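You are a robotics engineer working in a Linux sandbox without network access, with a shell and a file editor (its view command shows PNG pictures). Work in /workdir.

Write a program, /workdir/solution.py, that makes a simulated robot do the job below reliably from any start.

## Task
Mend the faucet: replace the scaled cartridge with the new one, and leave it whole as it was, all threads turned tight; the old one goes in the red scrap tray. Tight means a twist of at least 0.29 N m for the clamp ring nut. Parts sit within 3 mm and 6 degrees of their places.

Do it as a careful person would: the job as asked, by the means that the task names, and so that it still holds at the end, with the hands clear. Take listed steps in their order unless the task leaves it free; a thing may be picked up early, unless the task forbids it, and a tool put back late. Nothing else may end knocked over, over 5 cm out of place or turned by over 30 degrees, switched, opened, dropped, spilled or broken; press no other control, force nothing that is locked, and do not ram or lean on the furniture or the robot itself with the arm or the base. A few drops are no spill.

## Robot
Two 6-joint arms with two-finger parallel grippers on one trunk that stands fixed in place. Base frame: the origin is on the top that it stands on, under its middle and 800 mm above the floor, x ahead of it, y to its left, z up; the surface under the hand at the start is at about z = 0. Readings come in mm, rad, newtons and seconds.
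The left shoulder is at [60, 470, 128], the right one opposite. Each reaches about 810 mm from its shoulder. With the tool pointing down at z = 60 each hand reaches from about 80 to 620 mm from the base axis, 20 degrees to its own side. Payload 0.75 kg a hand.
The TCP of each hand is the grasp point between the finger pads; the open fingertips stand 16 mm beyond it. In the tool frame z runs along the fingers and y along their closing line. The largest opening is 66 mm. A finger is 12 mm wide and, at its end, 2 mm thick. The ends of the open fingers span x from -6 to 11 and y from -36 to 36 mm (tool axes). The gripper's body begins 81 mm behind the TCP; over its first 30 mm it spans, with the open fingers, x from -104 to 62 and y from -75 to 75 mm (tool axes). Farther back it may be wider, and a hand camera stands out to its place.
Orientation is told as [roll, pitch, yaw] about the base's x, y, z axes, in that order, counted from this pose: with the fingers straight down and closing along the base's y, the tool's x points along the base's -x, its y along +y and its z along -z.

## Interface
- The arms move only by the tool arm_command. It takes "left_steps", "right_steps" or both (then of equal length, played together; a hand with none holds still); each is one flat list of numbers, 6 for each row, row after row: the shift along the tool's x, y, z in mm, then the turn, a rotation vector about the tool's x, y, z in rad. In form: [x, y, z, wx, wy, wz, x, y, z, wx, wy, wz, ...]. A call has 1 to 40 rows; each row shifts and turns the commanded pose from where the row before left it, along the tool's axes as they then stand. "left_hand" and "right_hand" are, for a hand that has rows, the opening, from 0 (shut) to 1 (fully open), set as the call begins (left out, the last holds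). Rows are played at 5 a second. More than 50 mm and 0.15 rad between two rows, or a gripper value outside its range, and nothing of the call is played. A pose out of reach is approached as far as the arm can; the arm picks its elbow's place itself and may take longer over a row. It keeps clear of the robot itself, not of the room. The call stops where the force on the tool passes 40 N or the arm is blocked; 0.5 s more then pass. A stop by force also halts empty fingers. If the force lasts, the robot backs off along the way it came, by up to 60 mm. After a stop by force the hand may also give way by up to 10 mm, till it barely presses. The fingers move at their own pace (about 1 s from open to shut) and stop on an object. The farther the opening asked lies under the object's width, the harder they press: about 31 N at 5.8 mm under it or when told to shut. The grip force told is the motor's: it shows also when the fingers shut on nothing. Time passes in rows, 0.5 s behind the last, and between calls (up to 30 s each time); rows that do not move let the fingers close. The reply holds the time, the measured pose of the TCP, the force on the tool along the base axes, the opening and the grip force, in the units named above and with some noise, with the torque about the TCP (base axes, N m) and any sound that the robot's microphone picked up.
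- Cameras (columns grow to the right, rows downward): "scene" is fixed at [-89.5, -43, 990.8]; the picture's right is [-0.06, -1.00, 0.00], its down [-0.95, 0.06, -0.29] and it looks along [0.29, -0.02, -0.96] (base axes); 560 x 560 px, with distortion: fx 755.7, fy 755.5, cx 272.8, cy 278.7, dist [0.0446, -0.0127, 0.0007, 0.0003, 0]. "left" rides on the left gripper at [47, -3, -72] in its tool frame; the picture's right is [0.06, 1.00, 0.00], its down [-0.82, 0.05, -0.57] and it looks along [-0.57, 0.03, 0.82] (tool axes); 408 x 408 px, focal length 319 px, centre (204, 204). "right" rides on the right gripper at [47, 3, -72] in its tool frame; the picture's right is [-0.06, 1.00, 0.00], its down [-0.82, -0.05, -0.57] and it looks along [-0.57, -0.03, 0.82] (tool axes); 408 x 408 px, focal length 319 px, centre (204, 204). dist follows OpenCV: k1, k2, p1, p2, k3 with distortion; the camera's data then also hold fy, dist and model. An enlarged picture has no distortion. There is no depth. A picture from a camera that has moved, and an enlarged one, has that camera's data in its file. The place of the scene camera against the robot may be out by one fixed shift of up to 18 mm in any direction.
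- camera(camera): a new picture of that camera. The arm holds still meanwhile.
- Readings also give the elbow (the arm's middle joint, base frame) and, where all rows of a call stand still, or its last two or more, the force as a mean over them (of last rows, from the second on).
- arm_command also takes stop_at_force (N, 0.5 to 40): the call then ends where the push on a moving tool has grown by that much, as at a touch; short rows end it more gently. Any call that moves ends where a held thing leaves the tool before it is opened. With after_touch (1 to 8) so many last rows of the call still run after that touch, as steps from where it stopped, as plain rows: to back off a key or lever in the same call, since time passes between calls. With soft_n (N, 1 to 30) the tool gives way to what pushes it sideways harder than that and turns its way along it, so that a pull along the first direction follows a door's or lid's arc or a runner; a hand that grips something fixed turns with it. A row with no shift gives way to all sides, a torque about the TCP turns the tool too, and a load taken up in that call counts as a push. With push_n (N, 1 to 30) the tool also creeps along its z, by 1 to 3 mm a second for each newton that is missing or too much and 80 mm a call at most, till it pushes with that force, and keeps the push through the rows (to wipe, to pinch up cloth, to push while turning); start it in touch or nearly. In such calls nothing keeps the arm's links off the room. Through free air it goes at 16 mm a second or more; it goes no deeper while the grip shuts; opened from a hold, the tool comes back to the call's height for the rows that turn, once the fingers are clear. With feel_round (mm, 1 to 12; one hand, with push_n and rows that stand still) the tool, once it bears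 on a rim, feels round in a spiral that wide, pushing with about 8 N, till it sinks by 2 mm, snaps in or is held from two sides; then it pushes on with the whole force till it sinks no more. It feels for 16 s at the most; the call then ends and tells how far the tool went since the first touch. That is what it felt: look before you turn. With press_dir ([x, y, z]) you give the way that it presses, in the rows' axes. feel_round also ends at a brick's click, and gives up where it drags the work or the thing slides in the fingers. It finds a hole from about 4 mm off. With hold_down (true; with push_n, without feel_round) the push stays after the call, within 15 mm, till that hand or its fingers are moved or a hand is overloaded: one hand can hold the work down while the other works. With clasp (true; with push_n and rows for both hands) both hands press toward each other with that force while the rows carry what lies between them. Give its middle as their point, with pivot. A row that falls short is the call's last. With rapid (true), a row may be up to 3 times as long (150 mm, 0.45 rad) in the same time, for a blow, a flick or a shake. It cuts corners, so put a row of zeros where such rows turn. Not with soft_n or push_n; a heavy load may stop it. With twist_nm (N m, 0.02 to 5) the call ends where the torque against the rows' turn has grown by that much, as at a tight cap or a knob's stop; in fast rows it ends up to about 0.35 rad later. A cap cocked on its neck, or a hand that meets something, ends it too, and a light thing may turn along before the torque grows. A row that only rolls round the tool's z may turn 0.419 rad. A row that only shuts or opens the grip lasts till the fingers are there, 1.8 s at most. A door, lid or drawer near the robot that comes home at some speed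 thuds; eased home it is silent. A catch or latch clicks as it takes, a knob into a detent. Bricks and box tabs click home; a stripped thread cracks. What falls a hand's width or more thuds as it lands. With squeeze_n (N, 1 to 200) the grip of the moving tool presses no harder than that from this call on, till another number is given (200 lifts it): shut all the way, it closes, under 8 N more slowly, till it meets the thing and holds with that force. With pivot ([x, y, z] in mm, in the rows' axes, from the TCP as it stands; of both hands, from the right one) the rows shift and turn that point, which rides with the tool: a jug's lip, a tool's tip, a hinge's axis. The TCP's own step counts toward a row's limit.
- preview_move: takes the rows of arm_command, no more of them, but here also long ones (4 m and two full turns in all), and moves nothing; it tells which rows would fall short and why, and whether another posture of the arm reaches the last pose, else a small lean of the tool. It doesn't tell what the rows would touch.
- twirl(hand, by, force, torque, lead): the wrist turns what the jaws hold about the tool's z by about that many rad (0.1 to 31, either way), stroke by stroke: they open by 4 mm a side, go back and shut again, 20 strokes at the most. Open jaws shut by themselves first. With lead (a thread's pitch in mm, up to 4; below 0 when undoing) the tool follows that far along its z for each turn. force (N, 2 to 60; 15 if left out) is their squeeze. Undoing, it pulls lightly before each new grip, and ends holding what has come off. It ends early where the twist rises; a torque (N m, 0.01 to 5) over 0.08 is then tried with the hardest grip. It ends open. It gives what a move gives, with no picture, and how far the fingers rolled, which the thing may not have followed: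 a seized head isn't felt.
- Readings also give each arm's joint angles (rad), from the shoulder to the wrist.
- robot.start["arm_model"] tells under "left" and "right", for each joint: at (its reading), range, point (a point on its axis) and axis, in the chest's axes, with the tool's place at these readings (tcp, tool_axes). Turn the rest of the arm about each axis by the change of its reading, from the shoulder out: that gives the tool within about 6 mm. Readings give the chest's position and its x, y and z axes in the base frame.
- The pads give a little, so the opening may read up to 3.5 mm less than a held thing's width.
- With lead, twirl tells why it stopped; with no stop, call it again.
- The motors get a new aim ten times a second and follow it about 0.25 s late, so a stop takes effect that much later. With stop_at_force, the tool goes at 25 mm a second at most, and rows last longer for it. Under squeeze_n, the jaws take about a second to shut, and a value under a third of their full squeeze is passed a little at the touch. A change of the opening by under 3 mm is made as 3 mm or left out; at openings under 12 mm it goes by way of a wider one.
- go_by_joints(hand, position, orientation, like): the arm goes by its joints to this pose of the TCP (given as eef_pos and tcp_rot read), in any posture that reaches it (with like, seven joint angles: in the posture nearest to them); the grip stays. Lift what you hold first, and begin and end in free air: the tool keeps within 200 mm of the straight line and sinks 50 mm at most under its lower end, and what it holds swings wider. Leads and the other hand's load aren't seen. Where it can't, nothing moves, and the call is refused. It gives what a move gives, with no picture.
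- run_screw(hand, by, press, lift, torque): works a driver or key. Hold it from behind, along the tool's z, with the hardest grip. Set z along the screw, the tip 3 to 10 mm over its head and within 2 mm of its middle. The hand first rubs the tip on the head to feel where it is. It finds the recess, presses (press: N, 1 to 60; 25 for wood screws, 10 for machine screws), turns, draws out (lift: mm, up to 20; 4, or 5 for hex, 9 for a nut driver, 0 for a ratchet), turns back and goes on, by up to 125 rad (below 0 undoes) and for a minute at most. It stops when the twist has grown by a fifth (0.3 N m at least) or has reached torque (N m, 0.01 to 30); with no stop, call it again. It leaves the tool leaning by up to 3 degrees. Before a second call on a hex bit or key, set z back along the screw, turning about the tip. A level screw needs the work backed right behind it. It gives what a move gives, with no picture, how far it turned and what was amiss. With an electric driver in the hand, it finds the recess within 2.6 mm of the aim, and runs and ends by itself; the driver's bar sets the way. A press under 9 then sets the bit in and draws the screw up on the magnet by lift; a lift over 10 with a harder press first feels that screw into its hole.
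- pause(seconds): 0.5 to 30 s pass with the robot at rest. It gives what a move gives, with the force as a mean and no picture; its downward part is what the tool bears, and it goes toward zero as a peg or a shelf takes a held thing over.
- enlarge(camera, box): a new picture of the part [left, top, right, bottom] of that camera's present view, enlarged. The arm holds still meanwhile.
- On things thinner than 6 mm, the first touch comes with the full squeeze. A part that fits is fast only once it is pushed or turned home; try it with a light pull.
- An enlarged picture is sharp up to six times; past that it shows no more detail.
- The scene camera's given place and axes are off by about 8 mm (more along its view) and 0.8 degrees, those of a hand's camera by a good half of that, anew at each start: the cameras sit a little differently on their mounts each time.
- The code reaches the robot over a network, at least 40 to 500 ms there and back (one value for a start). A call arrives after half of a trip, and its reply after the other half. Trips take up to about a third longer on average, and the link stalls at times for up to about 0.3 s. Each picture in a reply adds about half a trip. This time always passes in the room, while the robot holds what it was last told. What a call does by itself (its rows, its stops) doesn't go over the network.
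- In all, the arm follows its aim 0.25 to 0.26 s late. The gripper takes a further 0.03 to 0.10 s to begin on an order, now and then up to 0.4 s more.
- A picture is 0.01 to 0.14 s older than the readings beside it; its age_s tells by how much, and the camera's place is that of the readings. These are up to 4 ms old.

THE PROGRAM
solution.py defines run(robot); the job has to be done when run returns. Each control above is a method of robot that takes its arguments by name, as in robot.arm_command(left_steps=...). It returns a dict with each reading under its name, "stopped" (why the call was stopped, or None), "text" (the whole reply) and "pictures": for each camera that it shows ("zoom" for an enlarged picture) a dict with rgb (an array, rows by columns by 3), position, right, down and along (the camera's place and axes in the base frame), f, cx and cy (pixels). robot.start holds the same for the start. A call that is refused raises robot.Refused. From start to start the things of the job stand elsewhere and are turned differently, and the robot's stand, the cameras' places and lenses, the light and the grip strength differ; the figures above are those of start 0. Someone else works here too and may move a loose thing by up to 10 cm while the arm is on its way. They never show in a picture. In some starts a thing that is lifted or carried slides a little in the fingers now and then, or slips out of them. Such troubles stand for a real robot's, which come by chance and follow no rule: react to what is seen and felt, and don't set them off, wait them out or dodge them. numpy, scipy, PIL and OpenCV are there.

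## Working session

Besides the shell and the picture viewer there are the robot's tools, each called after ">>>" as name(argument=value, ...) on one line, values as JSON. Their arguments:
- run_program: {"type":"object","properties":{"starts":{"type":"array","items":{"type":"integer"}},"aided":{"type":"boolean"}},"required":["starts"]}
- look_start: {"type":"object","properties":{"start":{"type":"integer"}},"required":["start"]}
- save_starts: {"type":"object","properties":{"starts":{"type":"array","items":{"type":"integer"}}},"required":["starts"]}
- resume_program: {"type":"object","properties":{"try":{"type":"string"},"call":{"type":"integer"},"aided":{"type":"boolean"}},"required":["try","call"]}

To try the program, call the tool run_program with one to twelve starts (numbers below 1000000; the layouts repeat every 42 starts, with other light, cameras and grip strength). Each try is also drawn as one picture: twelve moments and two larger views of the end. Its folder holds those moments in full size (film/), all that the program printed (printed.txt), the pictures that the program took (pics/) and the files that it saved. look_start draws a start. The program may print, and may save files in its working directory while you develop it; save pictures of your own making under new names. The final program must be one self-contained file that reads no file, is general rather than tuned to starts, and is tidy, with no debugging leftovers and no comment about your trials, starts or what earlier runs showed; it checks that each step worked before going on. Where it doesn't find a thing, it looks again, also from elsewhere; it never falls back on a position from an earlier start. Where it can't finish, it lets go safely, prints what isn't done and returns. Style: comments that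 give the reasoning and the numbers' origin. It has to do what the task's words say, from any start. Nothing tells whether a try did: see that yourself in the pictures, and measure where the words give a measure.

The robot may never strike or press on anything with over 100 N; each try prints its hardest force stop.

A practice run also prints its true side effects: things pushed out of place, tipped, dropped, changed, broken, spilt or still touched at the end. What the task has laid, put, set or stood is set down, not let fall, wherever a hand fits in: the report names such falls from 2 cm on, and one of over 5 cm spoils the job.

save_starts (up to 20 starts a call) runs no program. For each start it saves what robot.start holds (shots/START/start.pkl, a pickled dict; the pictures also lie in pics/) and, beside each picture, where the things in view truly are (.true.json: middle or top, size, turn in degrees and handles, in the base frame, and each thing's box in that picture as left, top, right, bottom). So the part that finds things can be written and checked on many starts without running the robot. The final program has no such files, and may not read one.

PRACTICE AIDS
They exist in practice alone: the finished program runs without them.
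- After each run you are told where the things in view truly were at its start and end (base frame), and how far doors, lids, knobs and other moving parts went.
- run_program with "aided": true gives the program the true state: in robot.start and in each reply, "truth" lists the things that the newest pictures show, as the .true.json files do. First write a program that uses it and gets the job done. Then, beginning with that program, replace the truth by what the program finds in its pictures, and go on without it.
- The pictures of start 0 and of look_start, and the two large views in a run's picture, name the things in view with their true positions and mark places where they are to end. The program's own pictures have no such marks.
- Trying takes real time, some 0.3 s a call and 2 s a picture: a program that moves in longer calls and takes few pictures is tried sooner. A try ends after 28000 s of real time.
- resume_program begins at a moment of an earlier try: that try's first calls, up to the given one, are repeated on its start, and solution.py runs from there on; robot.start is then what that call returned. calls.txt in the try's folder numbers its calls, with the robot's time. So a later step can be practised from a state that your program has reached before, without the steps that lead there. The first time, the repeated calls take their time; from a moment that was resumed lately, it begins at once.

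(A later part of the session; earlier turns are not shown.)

```bash
cd /workdir; cat dev/src/00*.py dev/src/10_geom.py dev/src/20_picture.py 2>/dev/null
```

```text
import collections
import contextlib
import functools
import itertools
import math

import cv2
import numpy as np
from scipy.optimize import minimize
from scipy.spatial import ConvexHull
from scipy.spatial.transform import Rotation

# Units: mm, rad, N. Unless said otherwise, places are in the BENCH frame: its origin is on the
# table under the faucet's axis, z is up and the spout points along -y.

inv = np.linalg.inv
norm = np.linalg.norm
UP = np.array([0.0, 0.0, 1.0])
TOOL_DOWN = np.diag([-1.0, 1.0, -1.0])      # the tool's axes at roll = pitch = yaw = 0


class Mishap(Exception):
    """A step that did not work this time; the text says what was seen or felt."""


def turn(vector):
    return cv2.Rodrigues(np.asarray(vector, float))[0]


def turn_vector(matrix):
    return Rotation.from_matrix(matrix).as_rotvec()


def pose(axes, place):
    result = np.eye(4)
    result[:3, :3], result[:3, 3] = axes, place
    return result


def flat_pose(x, y, yaw=0.0, z=0.0):
    return pose(turn([0, 0, yaw]), [x, y, z])


def down_pose(x, y, z, yaw):
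    """The tool with its fingers straight down; at yaw 0 they close along y."""
    return pose(turn([0, 0, yaw]) @ TOOL_DOWN, [x, y, z])


def nudged(start, step):
    """A pose shifted by step[:3] and turned about its own origin by step[3:], in outer axes."""
    return pose(turn(step[3:]) @ start[:3, :3], start[:3, 3] + step[:3])


def shifted(start, x=0.0, y=0.0, z=0.0):
    return pose(start[:3, :3], start[:3, 3] + [x, y, z])


def gap(goal, start):
    """The step that nudges start into goal."""
    return np.r_[goal[:3, 3] - start[:3, 3], turn_vector(goal[:3, :3] @ start[:3, :3].T)]


def apply(frame, points):
    return np.asarray(points, float) @ frame[:3, :3].T + frame[:3, 3]


def unit(vectors):
    return vectors / (norm(vectors, axis=-1, keepdims=True) + 1e-12)


def wrap(angle, period=2 * math.pi):
    return (angle + period / 2) % period - period / 2


def heading(frame):
    """The yaw of a frame, read from its y axis, which an upright part and the tool share."""
    return math.atan2(-frame[0, 1], frame[1, 1])


def bearing(frame):
    """The yaw of a part, read from its x axis, which stays level when it tips or lies."""
    return math.atan2(frame[1, 0], frame[0, 0])


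def tilt_of(frame):
    return math.acos(np.clip(frame[2, 2], -1, 1))


def ring(radius, z, count=24):
    angles = np.arange(count) * 2 * math.pi / count
    return np.c_[radius * np.cos(angles), radius * np.sin(angles), np.full(count, float(z))]


def cylinder(radius, bottom, top):
    return np.vstack([ring(radius, bottom), ring(radius, top)])


def box(xs, ys, zs):
    return np.array([[x, y, z] for x in xs for y in ys for z in zs], float)


# ---------------------------------------------------------------------------------------------
# Pictures
# ---------------------------------------------------------------------------------------------

def sample(image, pixels):
    """Bilinear samples at an (n, m, 2) array of pixels."""
    pixels = np.asarray(pixels, np.float32)
    return cv2.remap(image, pixels[..., 0], pixels[..., 1], cv2.INTER_LINEAR,
                     borderMode=cv2.BORDER_REPLICATE)


def blur(image, sigma):
    return cv2.GaussianBlur(image, (0, 0), sigma)


def ramp(values, low, high):
    return np.clip((values - low) / (high - low), 0, 1)


# What a surface looks like. ANY is for chrome that mirrors the board, OTHER for unknown ground.
ANY, PLAIN, COBALT, BRASS, RED, BOARD_BLUE, OTHER, WOOD = range(8)


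class Picture:
    """A pinhole picture. Its pose starts as the robot told it and is corrected by its owner."""

    def __init__(self, data):
        self.f, self.size = data["f"], data["rgb"].shape[0]
        self.centre = np.array([data["cx"], data["cy"]]) - 0.5      # told from the pixel's corner
        rgb = data["rgb"]
        if data.get("dist") is not None:
            cx, cy = self.centre
            lens = np.array([[self.f, 0, cx], [0, data.get("fy", self.f), cy], [0, 0, 1]])
            ideal = np.array([[self.f, 0, cx], [0, self.f, cy], [0, 0, 1]])
            rgb = cv2.undistort(rgb, lens, np.asarray(data["dist"], float), None, ideal)
        self.rgb = rgb.astype(np.float32)
        axes = np.column_stack([data["right"], data["down"], data["along"]])
        self.pose = pose(Rotation.from_matrix(axes).as_matrix(), data["position"])
        # Ratios of the colours stay the same in a shadow, unlike the brightness.
        smooth = blur(self.rgb, 0.9) + 6
        self.blue = np.log(smooth[..., 2] / smooth[..., 0])
        self.deep = np.log(smooth[..., 2] / smooth[..., 1])
        self.warm = np.log(smooth[..., 0] / smooth[..., 1])
        self.light = smooth.mean(2)
        self.board_blue = self._board_level()
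        self.hidden = np.zeros(self.blue.shape, np.uint8)           # behind the hand's own fingers

    def _board_level(self):
        """The board is by far the largest blue thing: about 0.8 to 1.2, by the colour cast."""
        counts, edges = np.histogram(self.blue[self.light > 25], 45, (0.6, 1.5))
        if counts.sum() < 300:
            return 1.0
        return float(edges[np.convolve(counts, np.ones(7), "same").argmax()]) + 0.01

    def colours(self):
        """How well each pixel fits each colour. Against the board's log(blue / green), the new
        cartridge lies 0.2 to 0.45 higher, grey and brown things 0.3 to 0.7 lower, brass over 1."""
        board = (np.abs(self.blue - self.board_blue) < 0.12) & (self.light > 25)
        level = np.clip(np.median(self.deep[board]), 0.42, 0.6) if board.sum() > 2000 else 0.5
        pale = np.maximum(ramp(level - self.deep, 0.12, 0.32), ramp(self.board_blue - self.blue, 0.35, 0.55))
        cobalt = ramp(self.deep - level, 0.08, 0.24) * (1 - pale)
        brass = ramp(level - self.deep, 0.8, 1.05)
        red = ramp(self.warm, 0.45, 0.7) * (1 - brass)
        plain = pale * (1 - brass - red)
        board = 1 - cobalt - pale
        return np.stack([0 * pale, plain, cobalt, brass, red, board, plain + board, 0 * pale], -1).astype(np.float32)

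    def wood(self, bare):
        """How well each pixel fits the table near it, given where that should be bare. Glare and
        shadow shift its log(blue / red) by 0.1; white lies 0.3 higher, and chrome is far darker."""
        if bare.sum() < 300:
            return np.zeros(bare.shape, np.float32)
        size = int(self.f * 130 / self.pose[2, 3] / 16) * 2 + 1         # 130 mm, at an eighth of the scale

        def above_surroundings(image):
            levels = np.clip(np.where(bare, image - np.median(image[bare]), 0)[4::8, 4::8] * 100 + 128, 0, 255)
            local = cv2.resize(cv2.medianBlur(levels.astype(np.uint8), min(size, 31)).astype(np.float32), bare.shape)
            return image - np.median(image[bare]) - (local - 128) / 100

        return bare * (1 - ramp(above_surroundings(self.blue), 0.1, 0.24)) * ramp(above_surroundings(np.log(self.light)), -1.1, -0.7)

    def hide_robot(self):
        """The robot's own head and arms are dark, and reach in from the picture's border."""
        dark = (self.light < 0.3 * np.percentile(self.light, 90)) & (self.blue < self.board_blue - 0.15)
        labels = cv2.connectedComponents(np.pad(dark, 1, constant_values=True).astype(np.uint8))[1]
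        robot = cv2.morphologyEx((labels == labels[0, 0]).astype(np.uint8), cv2.MORPH_CLOSE, np.ones((21, 21), np.uint8))
        self.hidden = cv2.dilate(robot, np.ones((9, 9), np.uint8))[1:-1, 1:-1]

    def project(self, points, camera=None):
        camera = self.pose if camera is None else camera
        local = (np.asarray(points, float) - camera[:3, 3]) @ camera[:3, :3]
        return self.f * local[..., :2] / np.maximum(local[..., 2:], 1.0) + self.centre

    def depth(self, points, camera=None):
        camera = self.pose if camera is None else camera
        return (np.asarray(points, float) - camera[:3, 3]) @ camera[:3, 2]

    def rays(self, pixels):
        local = (np.asarray(pixels, float) - self.centre) / self.f
        return np.concatenate([local, np.ones_like(local[..., :1])], -1) @ self.pose[:3, :3].T

    def at_height(self, pixels, z):
        rays = self.rays(pixels)
        reach = (z - self.pose[2, 3]) / np.minimum(rays[..., 2:], -1e-3)
        return self.pose[:3, 3] + reach * rays

    def inside(self, pixels, margin=3):
        return ((pixels > margin) & (pixels < self.size - 1 - margin)).all(-1)

    def lookup(self, image, pixels):
        index = np.clip(np.rint(pixels), 0, self.size - 1).astype(int)
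        return image[index[..., 1], index[..., 0]]

    def paint(self, canvas, points, value, camera=None):
        """Fills the outline of a convex solid on a canvas of any scale."""
        camera = self.pose if camera is None else camera
        local = (points - camera[:3, 3]) @ camera[:3, :3]
        near = local[:, 2] < 10
        if near.all():
            return
        if near.any():      # cut off what lies behind the lens
            behind, ahead = local[near][:, None], local[~near][None]
            share = (10 - behind[..., 2:]) / (ahead[..., 2:] - behind[..., 2:])
            local = np.vstack([local[~near], (behind + share * (ahead - behind)).reshape(-1, 3)])
        pixels = self.f * local[:, :2] / local[:, 2:] + self.centre
        pixels = (pixels + 0.5) * canvas.shape[0] / self.size - 0.5
        cv2.fillConvexPoly(canvas, cv2.convexHull(np.rint(pixels * 8).astype(np.int32)), value,
                           cv2.LINE_8, 3)

    def outline(self, solids, margin=0, camera=None):
        mask = np.zeros(self.blue.shape, np.uint8)
        for solid in solids:
            self.paint(mask, solid, 1, camera)
        return cv2.dilate(mask, np.ones((2 * margin + 1,) * 2, np.uint8)) if margin else mask

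    def normals(self, points, tangents, camera=None):
        """Where the points of an edge fall in the picture, and the edge's normals there."""
        pixels = self.project(points, camera)
        along = unit(self.project(points + 0.1 * tangents, camera) - pixels)
        return pixels, np.c_[-along[:, 1], along[:, 0]]
```

```bash
cd /workdir; cat dev/src/30_board.py dev/src/35_things.py
```

```text
# ---------------------------------------------------------------------------------------------
# The work board and the faucet's base plate: the gauge that every camera is set by
# ---------------------------------------------------------------------------------------------

# Sizes as measured in pictures from many sides.
BOARD_X, BOARD_Y, BOARD_TOP = (-95.0, 175.0), (-300.0, 280.0), 9.0
PLATE_X, PLATE_Y, PLATE_TOP = (-49.9, 49.9), (-104.9, 54.8), 23.0
BOARD = box(BOARD_X, BOARD_Y, (0, BOARD_TOP))
TABLE = box((-260, 200), (-420, 420), [0])      # as far as a thing from the board can get
PLATE = box(PLATE_X, PLATE_Y, (BOARD_TOP, PLATE_TOP))
BODY = [cylinder(32, PLATE_TOP, 27), cylinder(27.5, PLATE_TOP, 84), cylinder(21.5, 84, 94),
        box((-15, 15), (-112, 0), (45, 72))]
WHOLE_FAUCET = BODY + [cylinder(27.5, 84, 112), cylinder(18, 112, 144), box((-11, 11), (-86, 0), (132, 149))]


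def slab_edges(xs, ys, zs, rounding, eye, spacing):
    """The outline of a slab with rounded edges as seen from eye: points, tangents, outward normals."""
    parts = []
    for axis, side in ((0, 0), (0, 1), (1, 0), (1, 1)):
        out, along = np.eye(3)[axis] * (2 * side - 1), np.eye(3)[1 - axis]
        low, high = (ys, xs)[axis]
        level = (xs, ys)[axis][side]
        side_seen = (eye[axis] - level) * out[axis] > -rounding
        z = zs[0] + rounding if side_seen else zs[1] - rounding
        core = np.abs(out) * level - out * rounding + UP * z
        normal = unit(np.cross(along, eye - core))
        normal *= np.sign(normal @ out)
        points = core + normal * rounding + np.arange(low + 6, high - 5, spacing)[:, None] * along
        parts.append(np.hstack([points, np.tile(np.r_[along, normal], (len(points), 1))]))
    return np.vstack(parts)


def edges_in_view(picture, covers, with_rim):
    """The edges of the plate and the board's rim that a picture should show, and what blocks it."""
    eye = picture.pose[:3, 3]
    rim = slab_edges(BOARD_X, BOARD_Y, (0, BOARD_TOP), 1.5, eye, 4.0)
    rim[:, 6:] *= -1
    model = np.vstack([rim, slab_edges(PLATE_X, PLATE_Y, (BOARD_TOP, PLATE_TOP), 2.0, eye, 3.0)])
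    blocked = picture.outline(covers, 5) | picture.hidden
    pixels = picture.project(model[:, :3])
    keep = (picture.depth(model[:, :3]) > 20) & picture.inside(pixels) & (picture.lookup(blocked, pixels) == 0)
    # The plate hides the rim of the board behind it from a low eye.
    keep[:len(rim)] &= with_rim & (picture.lookup(picture.outline([PLATE], 4), pixels[:len(rim)]) == 0)
    return model[keep], blocked


def board_edges(picture, reach, covers, with_rim=True):
    """Finds the borders of the blue within reach pixels of where the picture's pose puts them.

    Returns the model's points, the pixels found and the normals (toward the blue)."""
    model, blocked = edges_in_view(picture, covers, with_rim)
    if len(model) < 8:
        return np.zeros((0, 3)), np.zeros((0, 2)), np.zeros((0, 2))
    points = model[:, :3]
    pixels, normals = picture.normals(points, model[:, 3:6])
    normals *= np.sign(((picture.project(points + model[:, 6:]) - pixels) * normals).sum(1))[:, None]

    def across(image, middles, steps):
        return sample(image, middles[:, None] + steps[None, :, None] * normals[:, None])

    steps = np.arange(-reach - 4, reach + 4.01, 0.5)
    blue = across(picture.blue, pixels, steps)
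    inner, outer = blue[:, 16:], blue[:, :-16]
    score = np.minimum(inner - outer, 0.6) * (np.abs(inner - picture.board_blue) < 0.25)
    score *= across(picture.warm, pixels, steps)[:, :-16] < 0.55            # not the red tray
    score += 0.3 * np.clip(blue[:, 10:-6] - blue[:, 6:-10], 0, 0.5) - 0.1 * np.abs(steps[8:-8]) / reach
    found = pixels + steps[8:-8][score.argmax(1)][:, None] * normals
    # To a fraction of a pixel: the share of blue in each sample, with the other colour nulled.
    steps = np.arange(-3.5, 3.51, 0.25)
    for _ in range(2):
        colours = across(picture.rgb, found, steps)
        level = colours[..., 2] - colours[..., 0] * np.exp(across(picture.blue, found, np.array([-3.0])))
        low, high = level[:, :4].mean(1, keepdims=True), level[:, -4:].mean(1, keepdims=True)
        share = np.clip((level - low) / np.maximum(high - low, 1.0), -0.2, 1.2)
        found = found + np.clip(5.25 * (0.5 - share[:, 4:-4].mean(1)), -1.5, 1.5)[:, None] * normals
    good = (score.max(1) > 0.3) & picture.inside(found) & (picture.lookup(blocked, found) == 0)
    return points[good], found[good], normals[good]


def edge_errors(picture, camera, points, pixels, normals):
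    """The edges' misses in pixels, and their derivatives by a nudge of the camera."""
    offset = points - camera[:3, 3]
    local = offset @ camera[:3, :3]
    flat = local[:, :2] / local[:, 2:]
    errors = ((picture.f * flat + picture.centre - pixels) * normals).sum(1)
    slope = np.c_[normals, -(normals * flat).sum(1)] * (picture.f / local[:, 2:]) @ camera[:3, :3].T
    return errors, np.c_[-slope, np.cross(slope, offset)]


def rough_align(picture, covers, spread):
    """Slides a drawing of the board over the blurred picture; works from some 60 pixels off."""
    size = 136
    seen = (picture.blue > picture.board_blue - 0.28).astype(np.float32)
    known = ((picture.hidden == 0) & (picture.warm < 0.55) & (picture.light > 16)).astype(np.float32)
    seen, known = (cv2.resize(a, (size, size), interpolation=cv2.INTER_AREA) for a in (seen, known))
    start, step = picture.pose, np.zeros(6)

    def misses(step):
        canvas = np.zeros((size, size), np.float32)
        for solid, value in [(BOARD, 1), (PLATE, 0)] + [(cover, 0) for cover in covers]:
            picture.paint(canvas, solid, value, nudged(start, step))
        return (canvas - seen) * known

    probes = np.diag([4.0, 4.0, 4.0, 0.015, 0.015, 0.015])
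    for sigma in (12, 12, 8, 8, 5, 5, 3, 3, 2, 2):
        errors = blur(misses(step), sigma).ravel()
        slopes = np.array([blur(misses(step + p) - misses(step - p), sigma).ravel() / (2 * p.sum())
                           for p in probes])
        weights = 0.2 / (1 + (errors / 0.3) ** 2)
        step -= np.linalg.solve((slopes * weights) @ slopes.T + np.diag(spread ** -2.0),
                                (slopes * weights) @ errors + step / spread ** 2)
    picture.pose = nudged(start, step)


def align(picture, covers, spread, reaches=(12, 5, 3), with_rim=True):
    """Corrects a picture's pose by the board's edges. Returns those of their points that fit."""
    start = picture.pose
    for reach in reaches:
        edges = board_edges(picture, reach, covers, with_rim)
        for _ in range(5):
            errors, slopes = edge_errors(picture, picture.pose, *edges)
            weights = 2 / (1 + (errors / (0.15 * reach)) ** 2)
            step = np.linalg.solve((slopes.T * weights) @ slopes + np.diag(spread ** -2.0),
                                   (slopes.T * weights) @ errors + gap(picture.pose, start) / spread ** 2)
            picture.pose = nudged(picture.pose, -step)
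    return edges[0][np.abs(errors) < 1]


def find_slab(picture, votes, slab, around, reach):
    """The pose of a flat slab whose middle is within reach of a pose's, or None unless a quarter shows.

    The picture's votes for the slab are laid onto its plane, and a drawing of it is tried there in
    every place and turn. A slab looks the same from both ends; the lesser turn is taken."""
    cell, middle, size = 4.0, slab.mean(0) * [1, 1, 0], np.ptp(slab, axis=0)
    half = int((norm(size) / 2 + 25) / cell)

    def grid(count):
        axis = np.arange(-count, count + 1) * cell
        return np.stack(np.meshgrid(axis, axis, [0.0], indexing="ij"), -1)[:, :, 0]

    places = grid(half + int(reach / cell)) + middle
    ground = apply(around, places + UP * slab[:, 2].max())
    pixels = picture.project(ground)
    seen = picture.inside(pixels) & (picture.depth(ground) > 20) & (picture.lookup(picture.hidden, pixels) == 0)
    votes = (picture.lookup(votes, pixels) * seen).astype(np.float32)
    best, found = size[0] * size[1] / cell ** 2 / 4, None
    for yaw in np.radians(np.arange(-90, 90, 2.0)):
        outside = (np.abs(grid(half) @ turn([0, 0, yaw])) - size / 2)[..., :2].max(-1)
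        drawing = np.where(outside < 0, 1.0, np.where(outside < 25, -0.5, 0.0))
        scores = cv2.matchTemplate(votes, drawing.astype(np.float32), cv2.TM_CCORR)
        i, j = np.unravel_index(scores.argmax(), scores.shape)
        if scores[i, j] > best:
            best, found = scores[i, j], around @ flat_pose(*places[i + half, j + half, :2], yaw) @ flat_pose(*-middle[:2])
    return found


def find_bench(picture):
    """The bench frame in the base frame and the count of edge points that bear it out, or None.

    The picture has its pose in the base frame. The faucet's plate lies off the board's middle, so
    its edges tell the two ends apart."""
    told, blue = picture.pose, picture.blue - picture.board_blue
    bare = (blue < -0.6) & (picture.light > 75) & (picture.warm < 0.4)
    votes = np.where(np.abs(blue) < 0.25, 1.0, np.where(bare, -1.0, -0.15))     # dark: an arm in the way
    board = find_slab(picture, votes, BOARD, flat_pose(210, 0), 350)
    if board is None:
        return None
    middle, results = flat_pose(np.mean(BOARD_X), np.mean(BOARD_Y)), []
    spread = np.array([25, 25, 20, 0.03, 0.03, 0.05])
    for end in (0, math.pi):
        picture.pose = inv(board @ middle @ flat_pose(0, 0, end) @ inv(middle)) @ told
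        rough_align(picture, WHOLE_FAUCET, spread)
        results.append((len(align(picture, WHOLE_FAUCET, spread)), picture.pose))
    fitting, picture.pose = max(results, key=lambda result: result[0])
    bench = told @ inv(picture.pose)
    return flat_pose(bench[0, 3], bench[1, 3], heading(bench)), fitting




# ---------------------------------------------------------------------------------------------
# The things of the job, and how they are found
# ---------------------------------------------------------------------------------------------

PAD = np.array([3.3, 0.0, 8.0])     # the middle of the fingers' contact, in the tool's frame


class Body:
    """Something that takes up room: convex solids, given by their corners, and a pose."""

    def __init__(self, solids, where=None):
        self.solids, self.pose = solids, where
        self.lost = where is None       # while it is, a pose only tells where it was last seen
        self.planes = [np.unique(ConvexHull(solid).equations.round(4), axis=0) for solid in solids]

    def covers(self):
        return [apply(self.pose, solid) for solid in self.solids]

    def lift(self, points, radii):
        """How far each ball must rise to be over the body; -inf where it passes beside it."""
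        needed, radii = np.full(points.shape[:-1], -np.inf), np.broadcast_to(radii, points.shape[:-1])
        for planes, corners in zip(self.planes, self.covers()):
            outside = np.maximum(corners.min(0) - points, points - corners.max(0))[..., :2].max(-1)
            near = outside < radii
            normals = planes[:, :3] @ self.pose[:3, :3].T
            depths = radii[near][:, None] - (points[near] - self.pose[:3, 3]) @ normals.T - planes[:, 3]
            steps = depths / np.where(np.abs(normals[:, 2]) < 1e-6, 1e-6, normals[:, 2])
            roof = normals[:, 2] > -1e-6
            leave, enter = steps[:, roof].min(1), steps[:, ~roof].max(1)
            needed[near] = np.maximum(needed[near], np.where(leave > enter, leave, -np.inf))
        return needed


class Thing(Body):
    """A body that the cameras look for. Its origin is the middle of its foot, z its axis.

    skin lists (convex corners, colour, side). A patch with a side, given as a point and a normal,
    is drawn over the core when that side faces the eye, else under it. mark is the colour that it
    is spotted by, postures are the ways it can lie, and turns is how many yaws are worth trying."""

    def __init__(self, name, solids, skin, mark, turns, postures=(np.eye(4),)):
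        super().__init__(solids)
        self.name, self.skin, self.mark, self.turns, self.postures = name, skin, mark, turns, postures
        self.points = np.vstack([patch[0] for patch in skin])
        self.ends = np.cumsum([0] + [len(patch[0]) for patch in skin])
        corners = np.vstack(solids)
        self.middle = (corners.min(0) + corners.max(0)) / 2
        self.marked = np.mean([patch[0].mean(0) for patch in skin if patch[1] == mark][:2], 0)
        self.bulk = np.vstack([solid.mean(0) + (solid - solid.mean(0)) * [share, share, 1]
                               for solid in solids for share in (1, 0.55, 0.1)])

    def centre(self):
        return apply(self.pose, self.middle)

    def draw(self, canvas, pixels, eye):
        facing = [0 if side is None else np.sign((eye - side[0]) @ side[1]) for _, _, side in self.skin]
        for i in sorted(range(len(facing)), key=lambda i: (facing[i], facing[i] * i or i)):
            corners = pixels[self.ends[i]:self.ends[i + 1]]
            corners = corners - 0.45 * unit(corners - corners.mean(0))      # the fill takes in its border
            cv2.fillConvexPoly(canvas, cv2.convexHull(np.rint(corners * 16).astype(np.int32)),
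                               self.skin[i][1], cv2.LINE_8, 4)


class Part(Thing):
    """A part of the faucet; its lever or lug points along its -y.

    seat is the height of its foot when it is home. It is gripped with the TCP `grip` over its
    foot, where the opening reads `width`, at one of the tool's `yaws` in its frame and with one
    of the `leans` about the closing line, which lengthen the arm's reach."""

    def __init__(self, *look, seat, grip, width, yaws, leans=(0,)):
        super().__init__(*look)
        self.seat, self.grip, self.width, self.yaws, self.leans = seat, grip, width, yaws, leans

    def grasps(self, where):
        """The tool's poses in the part's frame, with the opening that each reads."""
        if lies(where):     # round its body; leaning so that a quarter turn can stand it up
            body = self.solids[0]
            base, width = inv(self.postures[-1][:3, :3]), np.ptp(body[:, 0])
            heights, yaws = body[:, 2].max() * np.array([0.6, 0.3]), (90, -90)
            leans = (0, 20, -20, 30, -30, 45, -45, 55, -55)
        else:
            base, width, heights, yaws, leans = np.eye(3), self.width, [self.grip - PAD[2]], self.yaws, self.leans
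        return [(pose(base @ turn([0, 0, yaw]) @ TOOL_DOWN @ turn([0, lean, 0]), UP * height) @ pose(np.eye(3), -PAD), width)
                for height in heights for yaw in np.radians(yaws) for lean in np.radians(leans)]


def lies(where):
    return tilt_of(where) > 0.8


def top(z):
    return UP * z, UP


def tipped(angle, lift):
    """A posture at rest: turned about x by the angle, with the origin that high."""
    return pose(turn([angle, 0, 0]), UP * lift)


# All sizes are fitted to the parts' outlines in pictures; heights and widths agree with touch.

def make_cartridge(name, colour):
    body, collar = cylinder(17.4, 0, 44.5), cylinder(11.1, 44.5, 54)
    stem, lug = box((-4.5, 4.5), (-4.5, 4.5), (54, 74)), box((-4.2, 4.2), (-20.8, -17), (24.5, 33))
    skin = [(body, colour, None), (lug, PLAIN, (np.array([0, -14.0, 0]), np.array([0, -1.0, 0]))),
            (collar, PLAIN, top(44.5)), (stem, PLAIN, top(54))]
    return Part(name, [body, collar, stem], skin, colour, 24, (np.eye(4), tipped(math.pi / 2, 17.4)),
                seat=61, grip=73, width=8, yaws=[90, 0, 180, -90], leans=(0, 12, -12, 24, -24))


def make_nut():
    wall = cylinder(24.3, 0, 22)
    skin = [(wall, PLAIN, None), (ring(24.7, 22, 36), BRASS, top(22)), (ring(11.5, 22), ANY, top(22))]
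    return Part("clamp ring nut", [wall], skin, BRASS, 1, seat=87, grip=20, width=48.2, yaws=range(0, 360, 30))


def make_dome():
    wall, cap = cylinder(27.5, 0, 25), np.vstack([ring(27.6, 25, 36), ring(15.5, 36)])
    skin = [(wall, ANY, None), (cap, PLAIN, top(25)), (ring(13, 36), ANY, top(36))]
    return Part("dome cover", [np.vstack([wall, cap])], skin, PLAIN, 1,
                seat=84, grip=21, width=53.5, yaws=range(0, 360, 30))


def make_handle():
    hub, crown = cylinder(18, 0, 19), np.vstack([ring(18, 19), ring(15, 22)])
    lever = np.vstack([box((-8, 8), [-15], (11, 18)), box((-7, 7), [-85], (20, 27))])
    skin = [(hub, ANY, None), (lever, ANY, None), (lever[1::2], PLAIN, top(22)), (crown, PLAIN, top(19)),
            (ring(3, 22, 12) - [5, 0, 0], RED, top(22)), (ring(3, 22, 12) + [5, 0, 0], COBALT, top(22))]
    # Off its rest it tips over the hub's rim onto the end of the lever.
    return Part("handle", [np.vstack([hub, crown]), lever], skin, PLAIN, 24, (np.eye(4), tipped(0.29, 5.1)),
                seat=122, grip=20, width=35, yaws=[-90, 90])


TRAY_FLOOR = 4.0


def make_tray():
    shell = box((-49, 49), (-54, 54), (0, 28))
    walls = [box((x - 2, x + 2), (-55, 55), (0, 28)) for x in (-48, 48)]
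    walls += [box((-50, 50), (y - 2, y + 2), (0, 28)) for y in (-53, 53)]
    return Thing("scrap tray", walls, [(shell, RED, None)], RED, 24)


class Sight:
    """A picture, with what each pixel says for each colour of a thing that is looked for.

    A pixel gains where it has that colour, and loses where it has that of the ground behind.
    covers are the known things, reds the tray, and in_front what may hide the thing."""

    def __init__(self, picture, covers, reds, in_front):
        ground = np.full(picture.blue.shape, OTHER, np.uint8)
        for solids, hiding, colour in (([TABLE], covers + reds + [BOARD], WOOD), ([BOARD], covers + reds, BOARD_BLUE),
                                       (reds, covers, RED)):
            bare = (picture.outline(solids) > picture.outline(hiding, 2)).astype(np.uint8)
            ground[cv2.erode(bare, np.ones((5, 5), np.uint8)) > 0] = colour
        ground[(picture.hidden | picture.outline(in_front, 3)) > 0] = ANY
        fits = picture.colours.copy()
        fits[..., WOOD] = fits[..., PLAIN] * picture.wood(ground == WOOD)
        fits[..., PLAIN] -= fits[..., WOOD]
        self.picture = picture
        self.telling = (ground != ANY)[..., None] & (np.arange(RED + 1) != ANY)
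        self.telling[..., PLAIN] &= ground != OTHER
        self.gains = (fits[..., :RED + 1] - np.take_along_axis(fits, ground[..., None], -1)) * (ground != ANY)[..., None]
        self.gains[..., ANY] = 0


class Match:
    """Scores drawings of a thing against one sight, in a window around where it may be."""

    WINDOW = 150

    def __init__(self, thing, sight, where, room=1.5):
        self.thing, self.picture = thing, sight.picture
        pixels = self.picture.project(apply(where, thing.points))
        low, high = np.clip([pixels.min(0), pixels.max(0)], -40, self.picture.size + 40)
        span = room * (high - low).max() + 8
        self.corner, self.scale = (low + high - span) / 2, self.WINDOW / span
        grid = self.corner + np.stack(np.meshgrid(*[np.arange(self.WINDOW)] * 2), -1) / self.scale
        inside = self.picture.inside(grid, 1)[..., None]
        self.telling = self.picture.lookup(sight.telling, grid) & inside
        self.gains = np.stack([sample(sight.gains[..., colour], grid) for colour in range(RED + 1)], -1) * self.telling
        self.index = np.arange(self.WINDOW ** 2) * (RED + 1)

    def labels(self, where):
        canvas = np.zeros((self.WINDOW,) * 2, np.uint8)
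        pixels = (self.picture.project(apply(where, self.thing.points)) - self.corner) * self.scale
        self.thing.draw(canvas, np.clip(pixels, -2000, 2000), (self.picture.pose[:3, 3] - where[:3, 3]) @ where[:3, :3])
        return canvas

    def gain(self, where):
        """In pixels of the picture."""
        return self.gains.take(self.index + self.labels(where).ravel()).sum() / self.scale ** 2

    def possible(self, where):
        """The gain of a perfect match, counting what has the thing's colours just outside it."""
        labels = self.labels(where)
        drawn = np.zeros_like(labels)
        pixels = (self.picture.project(apply(where, self.thing.points)) - self.corner) * self.scale
        for start, end in zip(self.thing.ends, self.thing.ends[1:]):
            cv2.fillConvexPoly(drawn, cv2.convexHull(np.clip(pixels[start:end], -2000, 2000).astype(np.int32)), 1)
        around = cv2.dilate(drawn, np.ones((21, 21), np.uint8)) > cv2.dilate(drawn, np.ones((5, 5), np.uint8))
        stray = np.maximum(self.gains[..., self.thing.mark], 0)[around].sum()
        return (self.telling.take(self.index + labels.ravel()).sum() + stray) / self.scale ** 2


def quality_of(matches, where):
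    """From 0 to 1; the 50 pixels keep a mere sliver of a thing from counting as a good match."""
    return sum(match.gain(where) for match in matches) / (sum(match.possible(where) for match in matches) + 50)


def fit_pose(thing, sights, start, freedoms, stiffness=0.0, patience=60):
    """Moves a thing along its freedoms (rows of nudges about its middle) till its drawing fits.

    Returns the pose and the quality of the match."""
    freedoms, to_middle = np.asarray(freedoms, float), pose(np.eye(3), thing.middle)
    where, amounts = start, np.zeros(len(freedoms))

    def moved(amounts):
        return nudged(start @ to_middle, amounts @ freedoms) @ inv(to_middle)

    for size in (1.0, 0.4):
        matches = [Match(thing, sight, where) for sight in sights]
        full = sum(match.possible(where) for match in matches) + 50

        def cost(amounts):
            there = moved(amounts)
            return stiffness * amounts @ amounts - sum(match.gain(there) for match in matches) / full

        corners = amounts + size * np.vstack([np.eye(len(amounts)), -np.ones(len(amounts)) / 2])
        amounts = minimize(cost, amounts, method="Nelder-Mead", options={
            "initial_simplex": corners, "xatol": 0.02, "fatol": 1e-3, "maxfev": patience * len(amounts)}).x
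        where = moved(amounts)
    return where, quality_of(matches, where)


def resting_freedoms(thing, where):
    """A thing at rest can slide and turn, and roll if it lies on its side."""
    freedoms = [[4, 0, 0, 0, 0, 0], [0, 4, 0, 0, 0, 0]]
    if thing.turns > 1 or lies(where):
        freedoms.append([0, 0, 0, 0, 0, 0.15])
    return freedoms


def spun(thing, where, angle):
    """The pose turned about the vertical through the thing's mark."""
    to_mark = pose(np.eye(3), thing.marked)
    return nudged(where @ to_mark, np.r_[0, 0, 0, 0, 0, angle]) @ inv(to_mark)


def best_posture(thing, sight, place):
    """Tries every posture and yaw of a thing. place(height) is the ground under a mark that high."""
    results = []
    for posture in thing.postures:
        mark = apply(posture, thing.marked)
        start = shifted(posture, *(place(mark[2]) - mark * [1, 1, 0]))
        count = 24 if lies(posture) else thing.turns
        for _ in range(2):
            match = Match(thing, sight, start, 2.2)
            start = max((spun(thing, start, 2 * math.pi * i / count) for i in range(count)), key=match.gain)
            start, quality = fit_pose(thing, [sight], start, resting_freedoms(thing, start), patience=35)
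        results.append((start, quality))
    return max(results, key=lambda result: result[1])


def blobs(thing, sight, ignored):
    """The middles of patches with the thing's mark that are of about its size, largest first."""
    picture = sight.picture
    mask = (sight.gains[..., thing.mark] > 0.4) & sight.telling[..., thing.mark] & (picture.outline(ignored, 2) == 0)
    mask = cv2.morphologyEx(mask.astype(np.uint8), cv2.MORPH_OPEN, np.ones((3, 3), np.uint8))
    mask = cv2.morphologyEx(mask, cv2.MORPH_CLOSE, np.ones((9, 9), np.uint8))
    _, _, stats, middles = cv2.connectedComponentsWithStats(mask)
    found = []
    for area, middle in sorted(zip(stats[1:, cv2.CC_STAT_AREA], middles[1:]), key=lambda blob: -blob[0]):
        depth = picture.depth(picture.at_height(middle, BOARD_TOP + thing.middle[2]))
        # 250 square mm is a third of the smallest mark, the new cartridge's from straight above.
        if depth < 1300 and 250 < area * (depth / picture.f) ** 2 < 2 * np.ptp(thing.points, axis=0).max() ** 2:
            found.append(middle)
    return found[:5]
```

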